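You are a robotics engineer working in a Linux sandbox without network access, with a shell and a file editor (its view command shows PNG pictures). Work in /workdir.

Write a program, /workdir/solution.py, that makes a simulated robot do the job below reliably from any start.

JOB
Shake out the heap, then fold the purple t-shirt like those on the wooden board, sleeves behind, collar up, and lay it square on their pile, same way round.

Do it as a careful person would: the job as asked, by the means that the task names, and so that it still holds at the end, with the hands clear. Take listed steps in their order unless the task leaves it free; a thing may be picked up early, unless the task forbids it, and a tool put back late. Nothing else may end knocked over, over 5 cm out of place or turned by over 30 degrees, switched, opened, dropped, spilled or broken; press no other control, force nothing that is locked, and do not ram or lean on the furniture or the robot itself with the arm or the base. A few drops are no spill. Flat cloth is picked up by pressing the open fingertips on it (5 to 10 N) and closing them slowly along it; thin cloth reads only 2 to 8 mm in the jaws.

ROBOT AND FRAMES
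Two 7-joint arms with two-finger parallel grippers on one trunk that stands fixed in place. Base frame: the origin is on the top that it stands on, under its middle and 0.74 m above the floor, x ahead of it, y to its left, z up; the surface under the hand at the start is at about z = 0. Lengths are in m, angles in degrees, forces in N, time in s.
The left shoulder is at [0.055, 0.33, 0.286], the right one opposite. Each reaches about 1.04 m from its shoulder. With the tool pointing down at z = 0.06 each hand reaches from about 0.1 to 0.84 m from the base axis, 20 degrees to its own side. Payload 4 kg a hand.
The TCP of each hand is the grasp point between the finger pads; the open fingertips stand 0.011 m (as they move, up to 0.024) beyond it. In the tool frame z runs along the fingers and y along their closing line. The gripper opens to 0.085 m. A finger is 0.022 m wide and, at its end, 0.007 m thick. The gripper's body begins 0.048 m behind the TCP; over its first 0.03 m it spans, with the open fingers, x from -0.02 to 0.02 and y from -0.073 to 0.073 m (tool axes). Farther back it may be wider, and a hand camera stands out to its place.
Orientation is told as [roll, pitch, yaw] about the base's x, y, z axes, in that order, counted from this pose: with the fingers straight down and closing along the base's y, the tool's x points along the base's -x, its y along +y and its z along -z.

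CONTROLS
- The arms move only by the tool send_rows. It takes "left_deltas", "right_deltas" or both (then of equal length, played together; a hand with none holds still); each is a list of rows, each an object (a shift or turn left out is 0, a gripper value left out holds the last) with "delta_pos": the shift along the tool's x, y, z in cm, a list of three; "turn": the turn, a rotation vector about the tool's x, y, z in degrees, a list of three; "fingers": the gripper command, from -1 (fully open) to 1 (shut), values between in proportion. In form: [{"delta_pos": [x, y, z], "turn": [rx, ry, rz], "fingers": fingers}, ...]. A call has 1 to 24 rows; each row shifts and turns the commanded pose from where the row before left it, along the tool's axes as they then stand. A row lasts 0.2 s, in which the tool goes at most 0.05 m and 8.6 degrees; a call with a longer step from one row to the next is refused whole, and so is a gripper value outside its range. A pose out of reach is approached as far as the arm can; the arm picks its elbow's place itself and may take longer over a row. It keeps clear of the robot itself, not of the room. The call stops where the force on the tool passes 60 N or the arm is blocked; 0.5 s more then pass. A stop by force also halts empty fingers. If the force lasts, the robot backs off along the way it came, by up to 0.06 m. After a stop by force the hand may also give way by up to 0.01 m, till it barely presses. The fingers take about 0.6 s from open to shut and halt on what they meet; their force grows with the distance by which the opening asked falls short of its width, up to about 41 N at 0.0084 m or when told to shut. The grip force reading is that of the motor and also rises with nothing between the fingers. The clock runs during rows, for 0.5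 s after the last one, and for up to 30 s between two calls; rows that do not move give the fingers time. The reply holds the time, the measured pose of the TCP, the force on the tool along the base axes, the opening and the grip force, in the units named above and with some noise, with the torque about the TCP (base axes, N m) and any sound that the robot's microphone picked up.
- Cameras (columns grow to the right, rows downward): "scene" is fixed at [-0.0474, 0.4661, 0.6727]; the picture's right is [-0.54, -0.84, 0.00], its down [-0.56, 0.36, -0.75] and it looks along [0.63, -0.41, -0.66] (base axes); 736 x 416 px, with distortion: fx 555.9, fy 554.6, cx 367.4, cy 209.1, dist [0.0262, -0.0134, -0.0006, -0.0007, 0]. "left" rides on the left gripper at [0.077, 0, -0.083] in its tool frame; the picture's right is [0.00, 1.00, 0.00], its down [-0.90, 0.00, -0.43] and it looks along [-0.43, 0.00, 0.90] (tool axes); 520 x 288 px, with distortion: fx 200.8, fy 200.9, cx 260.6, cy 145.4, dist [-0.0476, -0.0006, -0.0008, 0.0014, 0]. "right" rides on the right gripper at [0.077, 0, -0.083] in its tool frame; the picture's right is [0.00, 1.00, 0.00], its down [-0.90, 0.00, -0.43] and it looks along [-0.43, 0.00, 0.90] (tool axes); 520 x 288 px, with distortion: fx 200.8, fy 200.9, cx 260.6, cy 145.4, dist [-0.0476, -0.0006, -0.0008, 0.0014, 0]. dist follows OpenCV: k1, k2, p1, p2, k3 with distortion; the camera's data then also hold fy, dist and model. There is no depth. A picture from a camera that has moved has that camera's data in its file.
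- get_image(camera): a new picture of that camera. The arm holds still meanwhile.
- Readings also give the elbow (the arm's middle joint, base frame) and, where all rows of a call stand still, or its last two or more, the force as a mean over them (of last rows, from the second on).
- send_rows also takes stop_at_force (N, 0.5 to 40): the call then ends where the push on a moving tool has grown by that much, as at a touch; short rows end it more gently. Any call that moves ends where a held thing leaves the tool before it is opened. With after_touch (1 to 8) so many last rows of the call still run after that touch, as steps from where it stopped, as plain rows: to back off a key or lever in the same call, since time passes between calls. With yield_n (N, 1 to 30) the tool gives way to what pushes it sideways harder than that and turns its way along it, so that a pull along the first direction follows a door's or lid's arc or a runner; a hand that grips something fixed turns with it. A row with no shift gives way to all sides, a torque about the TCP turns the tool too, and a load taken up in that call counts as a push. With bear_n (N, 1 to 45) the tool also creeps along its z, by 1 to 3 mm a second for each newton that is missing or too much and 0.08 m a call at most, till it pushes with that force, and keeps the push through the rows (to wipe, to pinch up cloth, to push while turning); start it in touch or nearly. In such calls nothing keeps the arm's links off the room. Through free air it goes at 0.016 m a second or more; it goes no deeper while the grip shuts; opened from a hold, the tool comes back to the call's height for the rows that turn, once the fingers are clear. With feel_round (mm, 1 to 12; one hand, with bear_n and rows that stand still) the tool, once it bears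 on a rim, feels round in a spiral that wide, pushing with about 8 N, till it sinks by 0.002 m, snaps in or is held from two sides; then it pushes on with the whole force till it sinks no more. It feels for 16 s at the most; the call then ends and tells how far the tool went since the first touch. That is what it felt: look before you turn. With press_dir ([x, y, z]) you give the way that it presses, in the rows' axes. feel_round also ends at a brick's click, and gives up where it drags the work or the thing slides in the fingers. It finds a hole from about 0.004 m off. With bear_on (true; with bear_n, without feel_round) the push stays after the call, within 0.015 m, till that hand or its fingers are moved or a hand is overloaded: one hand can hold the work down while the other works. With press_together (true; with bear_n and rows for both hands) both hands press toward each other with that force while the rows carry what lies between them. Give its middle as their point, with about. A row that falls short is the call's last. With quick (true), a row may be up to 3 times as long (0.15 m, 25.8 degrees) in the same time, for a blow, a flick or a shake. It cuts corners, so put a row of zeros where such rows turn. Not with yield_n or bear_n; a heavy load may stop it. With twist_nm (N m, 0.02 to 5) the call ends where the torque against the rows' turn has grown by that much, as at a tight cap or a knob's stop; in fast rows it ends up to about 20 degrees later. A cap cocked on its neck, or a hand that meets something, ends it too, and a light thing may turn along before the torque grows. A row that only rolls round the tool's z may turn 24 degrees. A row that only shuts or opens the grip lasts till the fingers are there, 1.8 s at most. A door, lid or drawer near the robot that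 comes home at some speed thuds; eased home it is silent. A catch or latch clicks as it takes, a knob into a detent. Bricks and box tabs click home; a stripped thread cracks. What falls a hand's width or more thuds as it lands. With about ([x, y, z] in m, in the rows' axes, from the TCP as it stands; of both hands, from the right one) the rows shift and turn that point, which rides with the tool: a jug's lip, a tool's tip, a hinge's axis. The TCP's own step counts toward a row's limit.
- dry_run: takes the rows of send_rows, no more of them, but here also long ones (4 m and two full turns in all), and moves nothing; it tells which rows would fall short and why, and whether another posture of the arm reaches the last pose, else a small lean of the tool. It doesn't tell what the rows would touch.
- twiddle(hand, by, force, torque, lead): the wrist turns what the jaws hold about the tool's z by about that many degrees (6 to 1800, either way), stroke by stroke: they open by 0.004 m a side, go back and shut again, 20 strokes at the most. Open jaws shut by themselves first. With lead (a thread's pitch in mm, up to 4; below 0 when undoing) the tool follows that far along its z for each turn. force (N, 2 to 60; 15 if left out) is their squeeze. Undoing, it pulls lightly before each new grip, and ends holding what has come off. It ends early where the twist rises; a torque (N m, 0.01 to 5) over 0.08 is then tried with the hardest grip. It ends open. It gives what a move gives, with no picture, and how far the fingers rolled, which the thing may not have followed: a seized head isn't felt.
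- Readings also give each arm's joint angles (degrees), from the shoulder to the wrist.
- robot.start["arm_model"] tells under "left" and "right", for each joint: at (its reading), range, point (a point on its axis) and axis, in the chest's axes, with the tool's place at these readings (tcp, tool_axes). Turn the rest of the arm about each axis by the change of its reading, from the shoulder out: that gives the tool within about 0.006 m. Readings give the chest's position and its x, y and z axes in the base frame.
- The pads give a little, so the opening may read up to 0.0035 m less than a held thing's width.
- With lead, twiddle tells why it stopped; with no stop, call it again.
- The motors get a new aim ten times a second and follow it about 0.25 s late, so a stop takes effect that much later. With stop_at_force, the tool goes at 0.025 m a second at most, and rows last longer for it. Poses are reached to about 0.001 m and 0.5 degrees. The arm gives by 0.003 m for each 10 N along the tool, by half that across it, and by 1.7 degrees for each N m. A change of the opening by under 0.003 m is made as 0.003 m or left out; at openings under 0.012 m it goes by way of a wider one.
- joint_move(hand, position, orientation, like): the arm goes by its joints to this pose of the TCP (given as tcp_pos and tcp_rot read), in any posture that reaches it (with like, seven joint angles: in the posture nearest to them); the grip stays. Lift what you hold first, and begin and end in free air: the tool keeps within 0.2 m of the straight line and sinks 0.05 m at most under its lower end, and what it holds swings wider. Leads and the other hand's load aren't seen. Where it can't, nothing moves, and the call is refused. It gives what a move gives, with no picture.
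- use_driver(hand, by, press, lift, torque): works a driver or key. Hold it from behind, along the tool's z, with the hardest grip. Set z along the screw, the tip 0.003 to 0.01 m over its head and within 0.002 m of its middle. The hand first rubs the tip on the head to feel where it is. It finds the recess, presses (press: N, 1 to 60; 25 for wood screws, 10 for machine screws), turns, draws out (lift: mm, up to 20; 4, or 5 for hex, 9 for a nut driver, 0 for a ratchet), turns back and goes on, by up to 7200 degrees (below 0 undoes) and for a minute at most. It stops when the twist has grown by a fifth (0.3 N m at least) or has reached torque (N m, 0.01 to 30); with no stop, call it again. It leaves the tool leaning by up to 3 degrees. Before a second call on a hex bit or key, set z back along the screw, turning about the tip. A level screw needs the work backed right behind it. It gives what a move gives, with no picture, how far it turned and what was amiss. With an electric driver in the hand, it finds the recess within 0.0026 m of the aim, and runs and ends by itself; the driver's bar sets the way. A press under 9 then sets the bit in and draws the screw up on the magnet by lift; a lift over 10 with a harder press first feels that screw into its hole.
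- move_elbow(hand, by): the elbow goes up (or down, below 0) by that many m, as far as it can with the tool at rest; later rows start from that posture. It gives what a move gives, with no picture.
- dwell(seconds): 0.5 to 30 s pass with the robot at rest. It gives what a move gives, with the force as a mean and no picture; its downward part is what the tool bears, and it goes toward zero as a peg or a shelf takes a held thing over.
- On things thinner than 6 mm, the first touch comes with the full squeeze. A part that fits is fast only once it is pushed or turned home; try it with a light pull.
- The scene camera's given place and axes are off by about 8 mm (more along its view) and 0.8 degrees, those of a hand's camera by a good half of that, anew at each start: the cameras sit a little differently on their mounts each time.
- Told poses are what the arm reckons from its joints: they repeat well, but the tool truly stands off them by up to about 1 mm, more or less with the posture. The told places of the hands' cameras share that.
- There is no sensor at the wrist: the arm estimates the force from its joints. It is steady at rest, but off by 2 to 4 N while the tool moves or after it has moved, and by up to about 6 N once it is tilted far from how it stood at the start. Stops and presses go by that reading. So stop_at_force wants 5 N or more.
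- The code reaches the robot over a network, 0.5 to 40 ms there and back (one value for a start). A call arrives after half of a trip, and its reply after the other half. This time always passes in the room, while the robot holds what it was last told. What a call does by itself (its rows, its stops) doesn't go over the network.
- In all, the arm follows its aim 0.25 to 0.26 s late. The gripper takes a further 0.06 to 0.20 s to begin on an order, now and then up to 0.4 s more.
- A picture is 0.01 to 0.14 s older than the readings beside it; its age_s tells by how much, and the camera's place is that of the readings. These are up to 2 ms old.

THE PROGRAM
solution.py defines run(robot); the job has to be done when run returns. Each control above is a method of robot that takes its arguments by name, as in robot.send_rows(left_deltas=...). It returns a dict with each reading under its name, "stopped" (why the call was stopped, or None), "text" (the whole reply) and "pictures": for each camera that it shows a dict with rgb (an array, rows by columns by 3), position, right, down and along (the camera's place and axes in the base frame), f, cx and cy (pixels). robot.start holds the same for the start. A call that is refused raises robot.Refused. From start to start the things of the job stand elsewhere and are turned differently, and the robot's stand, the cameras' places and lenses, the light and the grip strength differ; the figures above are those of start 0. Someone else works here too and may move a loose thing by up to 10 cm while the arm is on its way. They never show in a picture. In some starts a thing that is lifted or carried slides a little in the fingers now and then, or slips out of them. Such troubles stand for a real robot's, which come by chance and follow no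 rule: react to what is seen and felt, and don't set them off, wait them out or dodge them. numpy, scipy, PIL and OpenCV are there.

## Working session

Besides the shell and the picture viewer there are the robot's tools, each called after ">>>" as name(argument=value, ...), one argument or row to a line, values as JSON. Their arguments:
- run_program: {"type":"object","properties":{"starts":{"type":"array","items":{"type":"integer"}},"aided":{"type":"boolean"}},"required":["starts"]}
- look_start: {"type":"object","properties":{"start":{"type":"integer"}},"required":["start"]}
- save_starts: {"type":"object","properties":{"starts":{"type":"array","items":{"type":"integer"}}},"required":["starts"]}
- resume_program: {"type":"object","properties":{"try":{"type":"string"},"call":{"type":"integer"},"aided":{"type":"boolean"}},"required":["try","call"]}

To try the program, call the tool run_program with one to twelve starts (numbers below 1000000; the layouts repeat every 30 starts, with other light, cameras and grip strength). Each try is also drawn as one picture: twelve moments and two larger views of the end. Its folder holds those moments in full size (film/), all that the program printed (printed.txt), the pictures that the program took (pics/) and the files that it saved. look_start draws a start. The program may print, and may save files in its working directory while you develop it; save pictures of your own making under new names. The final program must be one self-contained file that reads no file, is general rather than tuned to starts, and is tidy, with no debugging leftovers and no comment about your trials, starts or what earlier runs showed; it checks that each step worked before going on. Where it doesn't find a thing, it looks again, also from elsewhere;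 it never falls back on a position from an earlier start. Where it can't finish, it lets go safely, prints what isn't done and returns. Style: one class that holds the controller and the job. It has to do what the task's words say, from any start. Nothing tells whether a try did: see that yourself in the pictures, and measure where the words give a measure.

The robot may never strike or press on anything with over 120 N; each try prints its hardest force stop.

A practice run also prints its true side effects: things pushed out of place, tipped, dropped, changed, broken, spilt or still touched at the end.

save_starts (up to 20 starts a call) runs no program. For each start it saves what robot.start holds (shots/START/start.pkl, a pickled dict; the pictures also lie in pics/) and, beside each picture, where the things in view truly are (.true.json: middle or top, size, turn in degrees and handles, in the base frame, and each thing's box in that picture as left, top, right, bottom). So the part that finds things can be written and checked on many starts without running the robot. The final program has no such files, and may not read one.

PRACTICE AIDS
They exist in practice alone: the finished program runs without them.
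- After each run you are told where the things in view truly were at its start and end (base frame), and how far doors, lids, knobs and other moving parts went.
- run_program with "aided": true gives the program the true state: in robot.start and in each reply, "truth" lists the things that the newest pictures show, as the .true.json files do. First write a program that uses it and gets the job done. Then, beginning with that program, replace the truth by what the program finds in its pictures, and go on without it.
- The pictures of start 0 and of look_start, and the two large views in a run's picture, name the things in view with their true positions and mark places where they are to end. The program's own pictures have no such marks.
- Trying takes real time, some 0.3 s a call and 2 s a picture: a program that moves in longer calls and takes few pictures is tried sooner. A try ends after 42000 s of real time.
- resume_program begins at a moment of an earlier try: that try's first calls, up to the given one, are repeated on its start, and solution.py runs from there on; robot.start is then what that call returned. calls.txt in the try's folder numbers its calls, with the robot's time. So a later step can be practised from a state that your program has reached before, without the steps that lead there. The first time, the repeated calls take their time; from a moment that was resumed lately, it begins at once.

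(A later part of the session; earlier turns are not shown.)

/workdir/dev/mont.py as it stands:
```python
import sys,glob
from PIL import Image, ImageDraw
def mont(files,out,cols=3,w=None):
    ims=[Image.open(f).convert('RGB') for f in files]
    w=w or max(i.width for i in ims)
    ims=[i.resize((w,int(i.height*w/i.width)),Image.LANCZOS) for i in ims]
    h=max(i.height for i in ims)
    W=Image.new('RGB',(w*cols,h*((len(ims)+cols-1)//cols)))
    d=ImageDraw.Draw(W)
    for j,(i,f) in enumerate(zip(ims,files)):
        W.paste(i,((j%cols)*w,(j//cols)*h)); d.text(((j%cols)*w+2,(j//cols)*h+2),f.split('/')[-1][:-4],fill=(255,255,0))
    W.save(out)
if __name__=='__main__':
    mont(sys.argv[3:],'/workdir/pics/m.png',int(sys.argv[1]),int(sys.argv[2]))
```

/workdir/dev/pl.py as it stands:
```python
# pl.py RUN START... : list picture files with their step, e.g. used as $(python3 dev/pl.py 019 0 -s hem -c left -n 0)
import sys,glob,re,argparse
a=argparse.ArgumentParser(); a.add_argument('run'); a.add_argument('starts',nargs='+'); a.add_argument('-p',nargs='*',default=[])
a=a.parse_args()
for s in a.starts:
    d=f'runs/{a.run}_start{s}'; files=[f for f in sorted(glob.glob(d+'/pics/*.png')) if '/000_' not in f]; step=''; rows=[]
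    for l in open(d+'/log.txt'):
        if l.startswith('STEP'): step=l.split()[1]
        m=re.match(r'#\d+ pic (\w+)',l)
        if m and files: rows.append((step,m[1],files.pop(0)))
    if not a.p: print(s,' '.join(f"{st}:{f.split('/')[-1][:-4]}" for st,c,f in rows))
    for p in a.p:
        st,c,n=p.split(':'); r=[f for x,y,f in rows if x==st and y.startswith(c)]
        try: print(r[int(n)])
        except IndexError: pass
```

View /workdir/pics/t.png

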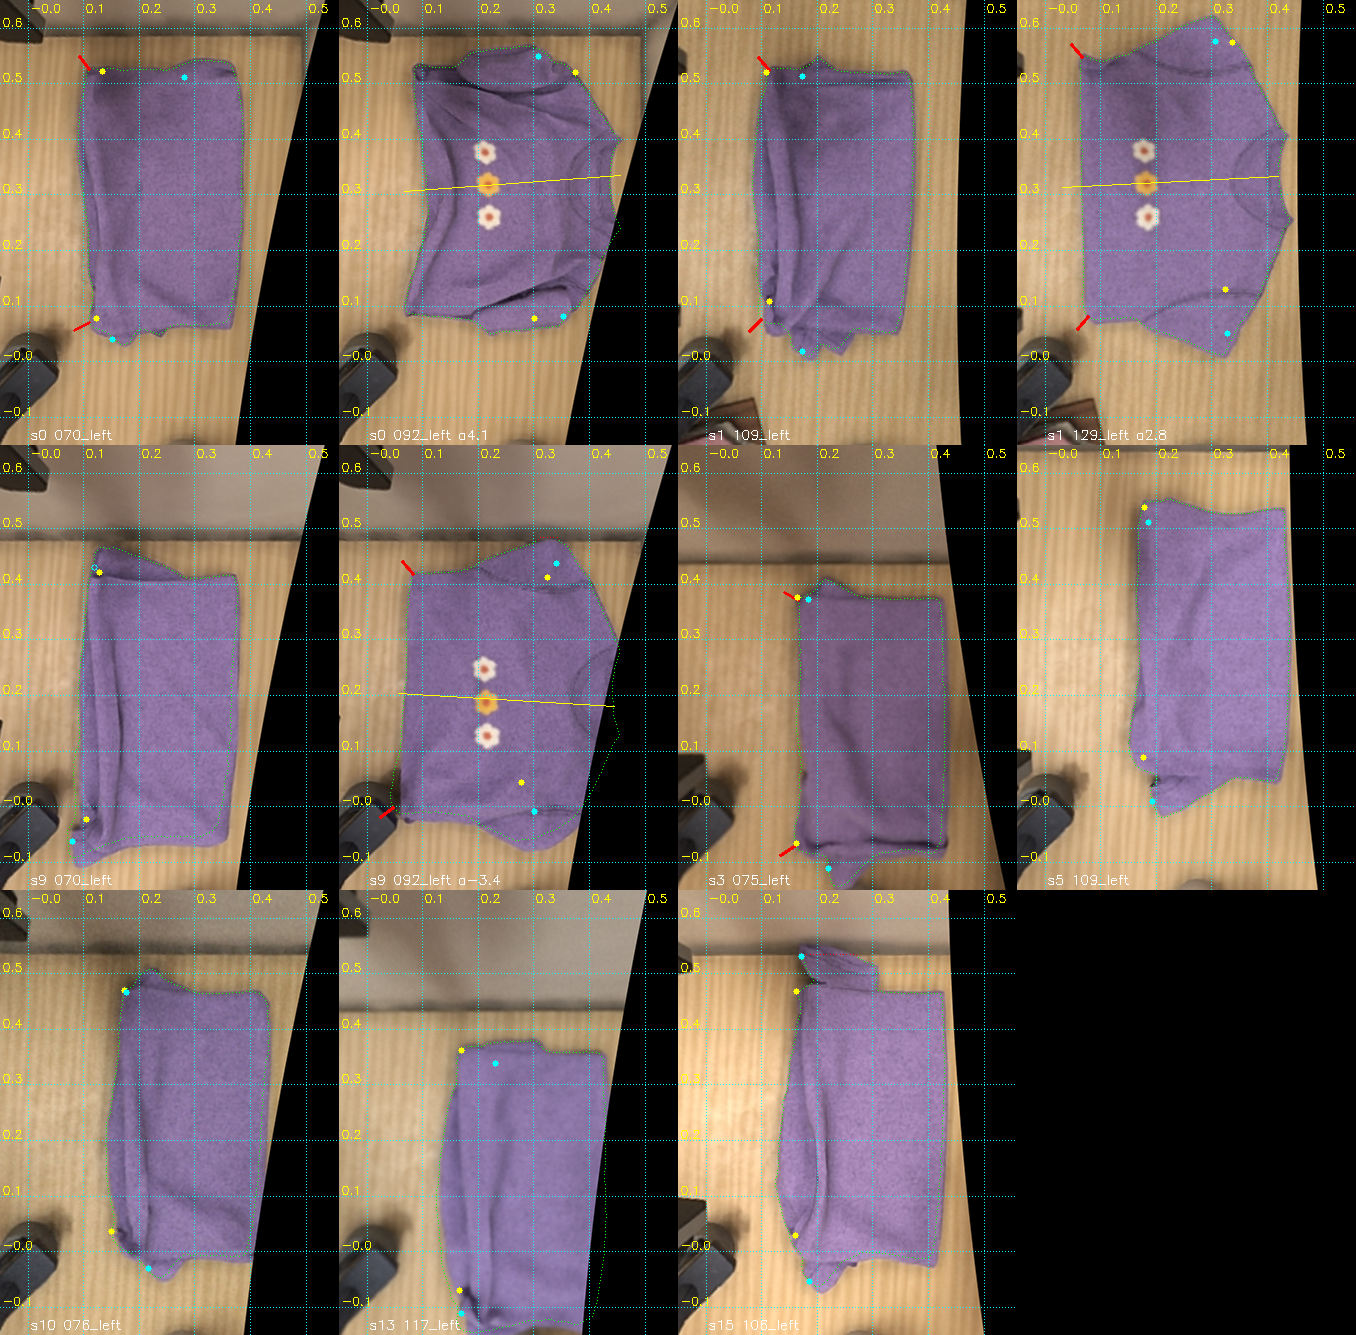

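```bash
cd /workdir && grep -l slipped runs/0*/log.txt; python3 dev/pl.py 021 2 9 14 | cut -c1-1500; C=5 K="x=(-.15,.56),y=(-.2,.6),res=.0026" python3 dev/see.py $(python3 dev/pl.py 021 0 1 2 3 4 5 6 9 10 13 14 15 -p ab:left:2 ab:left:5)
```

```text
runs/020_start0/log.txt
2 tip:002_left tip:003_right tip:006_right tip:008_right tip:015_scene tip:017_scene diag:019_left diag:021_left diag:028_scene diag:030_scene ab:033_left ab:036_left ab:042_scene ab:044_scene ab:048_left tip:053_scene tip:055_scene diag:057_left diag:060_left diag:066_scene diag:068_scene ab:071_left tip:078_left tip:079_right tip:081_right tip:083_right tip:090_scene tip:092_scene diag:094_left
9 tip:002_left tip:003_right tip:006_right tip:008_right tip:015_scene tip:017_scene diag:019_left diag:021_left diag:028_scene diag:030_scene ab:033_left ab:036_left ab:042_scene ab:044_scene ab:048_left hem:051_left hem:054_left hem:055_right hem:061_scene hem:063_scene hem:065_scene turn:070_left turn:071_right turn:073_left turn:074_right turn:081_scene turn:085_scene pile:089_right carry:092_left carry:093_right tip:096_left tip:097_right tip:099_right tip:102_right tip:108_scene tip:110_scene diag:112_left diag:114_left diag:120_scene diag:122_scene ab:125_left
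14 tip:002_left tip:003_right tip:006_right tip:008_right tip:015_scene tip:017_scene diag:019_left diag:021_left diag:028_scene diag:030_scene ab:033_left ab:036_left ab:042_scene ab:044_scene ab:047_left tip:053_scene tip:055_scene diag:057_left diag:060_left diag:066_scene diag:068_scene ab:071_left ab:074_left ab:080_scene ab:082_scene ab:085_left tip:092_left tip:093_right tip:095_right tip:097_right tip:103_scene tip:105_scene diag:107_left
```

View /workdir/pics/t.png

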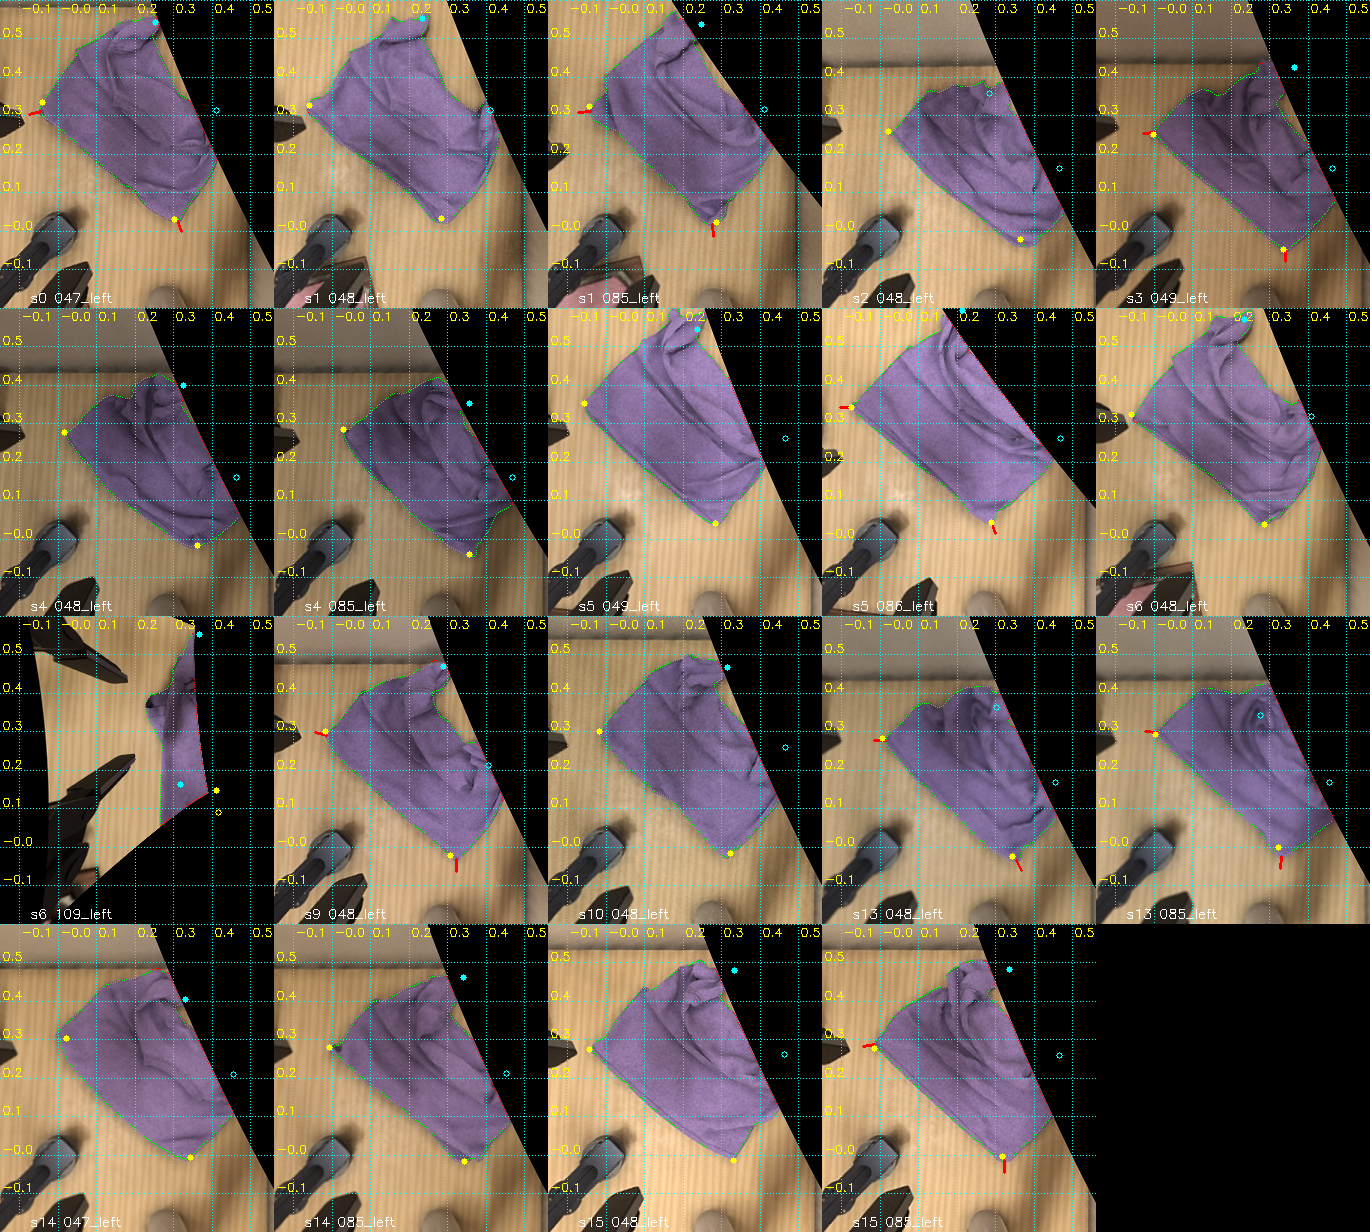

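```bash
cd /workdir && C=6 K="x=(-.15,.5),y=(-.1,.6),res=.003" python3 dev/see.py $(python3 dev/pl.py 021 0 1 2 3 4 5 6 9 10 13 14 15 -p ab:left:0 ab:left:3) ; grep -n -B3 -A1 slipped runs/020_start0/log.txt | cut -c1-260; grep -A3 "STEP ab" runs/021_start2/log.txt | tail -4 | cut -c1-250;  grep -A4 "STEP ab" runs/021_start9/log.txt | tail -4 | cut -c1-250
```

```text
175-#115 t204.0 rt2306 send l[0.401 0.536 0.054] q[50, 62, 46, 70, -28, 53, 128] Fz0.0 w0.0409 r[0.394 0.1   0.053] q[32, 32, 8, 123, -2, 34, 22] Fz2.0 w0.0401  
176-#116 t207.3 rt2340 send l[0.4   0.536 0.03 ] q[50, 64, 45, 71, -28, 50, 128] Fz4.7 w0.0015 r[0.39  0.097 0.029] q[31, 35, 8, 124, -3, 29, 23] Fz12.5 w0.0044  
177-#117 t210.1 rt2398 send l[0.299 0.517 0.47 ] q[106, 38, 106, 100, -15, 32, 112] Fz-2.3 w0.0 r[0.298 0.07  0.48 ] q[70, -20, -1, 97, 26, 90, -21] Fz0.2 w0.0032  
178:Starting over: the shirt has slipped
179-STEP down
STEP ab
  plan flaw 0.10 cost 8 tries 1 in 0.2s 
#59 t112.6 rt3816 send l[0.093 0.299 0.349] q[36, -15, 2, 114, -6, 66, 24] Fz1.5 w0.0852 r[ 0.408 -0.065  0.386] q[17, -30, -11, 117, 18, 82, 8] Fz-0.5 w0.0039  
#60 pic left own [[0.381, 0.448, -0.001], [0.334, 0.231, 0.022], [0.413, -0.075, 0.368], [0.406, 0.386, 0.022]] neck [0.362 0.038 0.08 ] open 0.17
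  plan flaw 0.05 cost 8 tries 1 in 0.2s 
#106 t193.7 rt5171 send l[0.094 0.295 0.35 ] q[17, -15, -14, 113, -10, 67, 25] Fz0.1 w0.0853 r[ 0.4   -0.019  0.386] q[11, -25, -17, 114, 15, 79, 26] Fz-0.5 w0.0056  
#107 pic left own [[0.364, 0.465, 0.002], [0.286, 0.16, 0.002], [0.395, 0.018, 0.351], [0.346, 0.185, 0.001]] neck [ 0.476 -0.037  0.133] open 0.18
Starting over: no far end of the shirt trails on the table
```

View /workdir/pics/t.png

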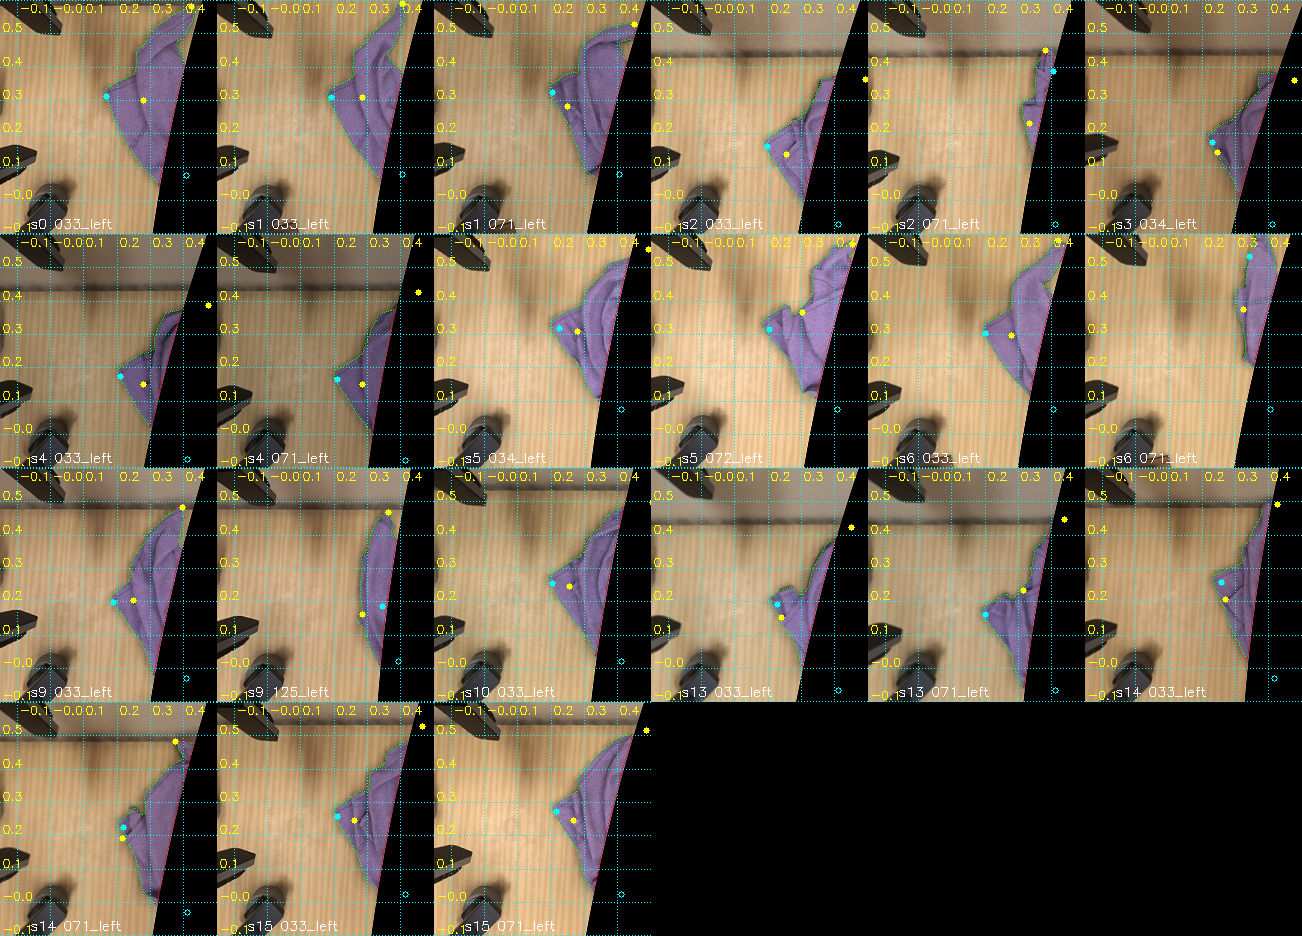

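```bash
cd /workdir && for r in 021_start0 021_start1 021_start13 020_start2 020_start9; do echo $r; awk '/STEP carry/{f=1} f&&/send/{print}' runs/$r/log.txt | sed 's/q\[[^]]*\]//g' | sed -n 3,11p | cut -c1-150; done; python3 dev/mont.py 4 360 $(python3 dev/pl.py 021 0 1 13 -p carry:scene:0 carry:right:1 carry:left:2 carry:left:3)
```

```text
021_start0
#80 t146.8 rt3806 send l[0.105 0.457 0.029]  Fz8.5 w0.0032 r[0.323 0.463 0.029]  Fz6.4 w0.004  
#81 t150.9 rt3961 send l[0.104 0.368 0.529]  Fz-1.5 w0.0029 r[0.314 0.375 0.528]  Fz-0.8 w0.0036  
#83 t156.2 rt4101 send l[-0.13   0.039  0.799]  Fz-0.7 w0.0029 r[0.043 0.16  0.799]  Fz-4.9 w0.0036  
#84 t160.4 rt4204 send l[-0.439 -0.222  0.918]  Fz-1.1 w0.0029 r[-0.269 -0.102  0.919]  Fz-1.9 w0.0036  
#85 t164.6 rt4331 send l[-0.25  -0.416  0.588]  Fz-1.7 w0.0029 r[-0.052 -0.343  0.583]  Fz-0.7 w0.0036  
#88 t168.2 rt4451 send l[-0.152 -0.595  0.33 ]  Fz-0.9 w0.0029 r[ 0.053 -0.54   0.341]  Fz2.9 w0.0032  
#91 t172.1 rt4594 send l[-0.253 -0.327  0.088]  Fz-0.4 w0.0029 r[-0.048 -0.27   0.091]  Fz3.4 w0.0032  
#94 t173.4 rt4653 send l[-0.253 -0.327  0.088]  Fz-1.0 w0.0249 r[-0.048 -0.27   0.093]  Fz2.0 w0.0253  
#95 t174.7 rt4691 send l[-0.26  -0.309  0.159]  Fz-0.5 w0.0249 r[-0.055 -0.25   0.162]  Fz0.8 w0.0253  
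021_start1
#114 t222.2 rt5540 send l[0.091 0.459 0.028]  Fz9.3 w0.0084 r[0.303 0.469 0.029]  Fz3.9 w0.0059  
#115 t226.5 rt5619 send l[0.094 0.382 0.522]  Fz-2.0 w0.0081 r[0.303 0.379 0.52 ]  Fz-2.2 w0.0043  
#117 t231.0 rt5689 send l[-0.09   0.038  0.784]  Fz0.1 w0.0073 r[0.076 0.165 0.783]  Fz-2.8 w0.0043  
#118 t236.4 rt5772 send l[-0.424 -0.212  0.931]  Fz1.1 w0.0067 r[-0.256 -0.104  0.93 ]  Fz-1.4 w0.0043  
#119 t240.8 rt5848 send l[-0.275 -0.28   0.597]  Fz1.4 w0.0065 r[-0.073 -0.224  0.594]  Fz-0.5 w0.0041  
#122 t244.5 rt5905 send l[-0.171 -0.464  0.334]  Fz0.9 w0.0059 r[ 0.039 -0.424  0.342]  Fz-1.7 w0.0041  
#125 t248.4 rt5970 send l[-0.251 -0.191  0.091]  Fz2.0 w0.0059 r[-0.041 -0.149  0.093]  Fz-0.1 w0.0041  
#128 t250.1 rt5994 send l[-0.251 -0.191  0.091]  Fz0.3 w0.0248 r[-0.041 -0.148  0.093]  Fz-0.4 w0.0251  
#129 t251.9 rt6012 send l[-0.256 -0.171  0.161]  Fz-1.3 w0.0248 r[-0.047 -0.13   0.162]  Fz-0.7 w0.0251  
021_start13
#193 t335.8 rt6428 send l[0.102 0.261 0.03 ]  Fz18.3 w0.0048 r[0.317 0.262 0.028]  Fz12.8 w0.0059  
#194 t340.1 rt6480 send l[0.087 0.167 0.559]  Fz-1.5 w0.0039 r[0.299 0.174 0.561]  Fz-2.4 w0.0056  
#196 t345.0 rt6533 send l[-0.259 -0.048  0.938]  Fz-1.2 w0.0036 r[-0.099  0.088  0.932]  Fz-6.8 w0.0056  
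#197 t349.6 rt6582 send l[-0.382 -0.368  0.775]  Fz-1.4 w0.0036 r[-0.199 -0.275  0.77 ]  Fz-7.1 w0.0056  
#198 t354.2 rt6633 send l[-0.211 -0.486  0.594]  Fz-1.0 w0.0036 r[-0.003 -0.472  0.583]  Fz-2.5 w0.0056  
#201 t358.1 rt6677 send l[-0.199 -0.682  0.331]  Fz-1.5 w0.0036 r[ 0.013 -0.708  0.332]  Fz-4.3 w0.0056  
#204 t361.9 rt6726 send l[-0.173 -0.403  0.092]  Fz-1.1 w0.0036 r[ 0.04  -0.435  0.091]  Fz0.1 w0.0056  
#207 t363.4 rt6748 send l[-0.173 -0.403  0.092]  Fz-1.8 w0.0252 r[ 0.04  -0.435  0.091]  Fz-0.3 w0.0255  
#208 t365.3 rt6761 send l[-0.171 -0.383  0.161]  Fz-0.6 w0.0252 r[ 0.042 -0.415  0.161]  Fz-0.5 w0.0255  
020_start2
#98 t173.7 rt1855 send l[0.13  0.284 0.029]  Fz10.6 w0.0057 r[0.349 0.295 0.03 ]  Fz5.9 w0.0069  
#99 t178.9 rt1918 send l[0.131 0.185 0.554]  Fz-2.3 w0.0051 r[0.34  0.208 0.551]  Fz0.3 w0.006  
#101 t183.0 rt1965 send l[-0.154  0.019  0.837]  Fz1.5 w0.0051 r[0.008 0.152 0.836]  Fz-0.6 w0.006  
#102 t187.1 rt2012 send l[-0.436 -0.224  0.917]  Fz4.0 w0.0048 r[-0.269 -0.102  0.916]  Fz-0.4 w0.006  
#103 t191.5 rt2063 send l[-0.304 -0.459  0.691]  Fz2.4 w0.0048 r[-0.106 -0.41   0.687]  Fz-0.6 w0.0057  
#104 t195.3 rt2118 send l[-0.202 -0.447  0.623]  Fz2.8 w0.0048 r[ 0.006 -0.467  0.62 ]  Fz-1.5 w0.0036  
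#107 t199.9 rt2173 send l[-0.212 -0.649  0.329]  Fz1.7 w0.0048 r[-0.002 -0.692  0.339]  Fz-0.4 w0.0036  
#110 t203.8 rt2230 send l[-0.176 -0.368  0.09 ]  Fz1.2 w0.0045 r[ 0.036 -0.41   0.09 ]  Fz1.2 w0.0036  
#113 t205.2 rt2250 send l[-0.175 -0.368  0.09 ]  Fz1.1 w0.0243 r[ 0.036 -0.411  0.09 ]  Fz0.1 w0.0252  
020_start9
#87 t167.3 rt1720 send l[0.097 0.342 0.029]  Fz8.2 w0.0043 r[0.316 0.348 0.03 ]  Fz6.1 w0.0043  
#88 t171.6 rt1784 send l[0.093 0.24  0.554]  Fz-2.5 w0.004 r[0.305 0.25  0.558]  Fz-0.2 w0.0043  
#90 t176.6 rt1848 send l[-0.237 -0.032  0.958]  Fz-2.8 w0.0037 r[-0.065  0.092  0.956]  Fz-1.4 w0.004  
#91 t181.4 rt1914 send l[-0.386 -0.379  0.743]  Fz-1.1 w0.0037 r[-0.197 -0.293  0.741]  Fz-0.9 w0.004  
#92 t186.1 rt1978 send l[-0.237 -0.44   0.617]  Fz-1.9 w0.0037 r[-0.03  -0.483  0.614]  Fz-2.6 w0.004  
#95 t190.1 rt2029 send l[-0.247 -0.636  0.329]  Fz-1.9 w0.0037 r[-0.04  -0.689  0.339]  Fz-0.6 w0.0037  
#98 t193.9 rt2091 send l[-0.201 -0.355  0.089]  Fz0.9 w0.0037 r[ 0.009 -0.405  0.09 ]  Fz1.2 w0.0037  
#101 t195.5 rt2117 send l[-0.202 -0.355  0.088]  Fz0.2 w0.0257 r[ 0.01  -0.405  0.09 ]  Fz0.7 w0.0248  
#102 t196.6 rt2129 send l[-0.197 -0.336  0.159]  Fz-2.4 w0.0257 r[ 0.013 -0.386  0.16 ]  Fz-1.3 w0.0248  
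```

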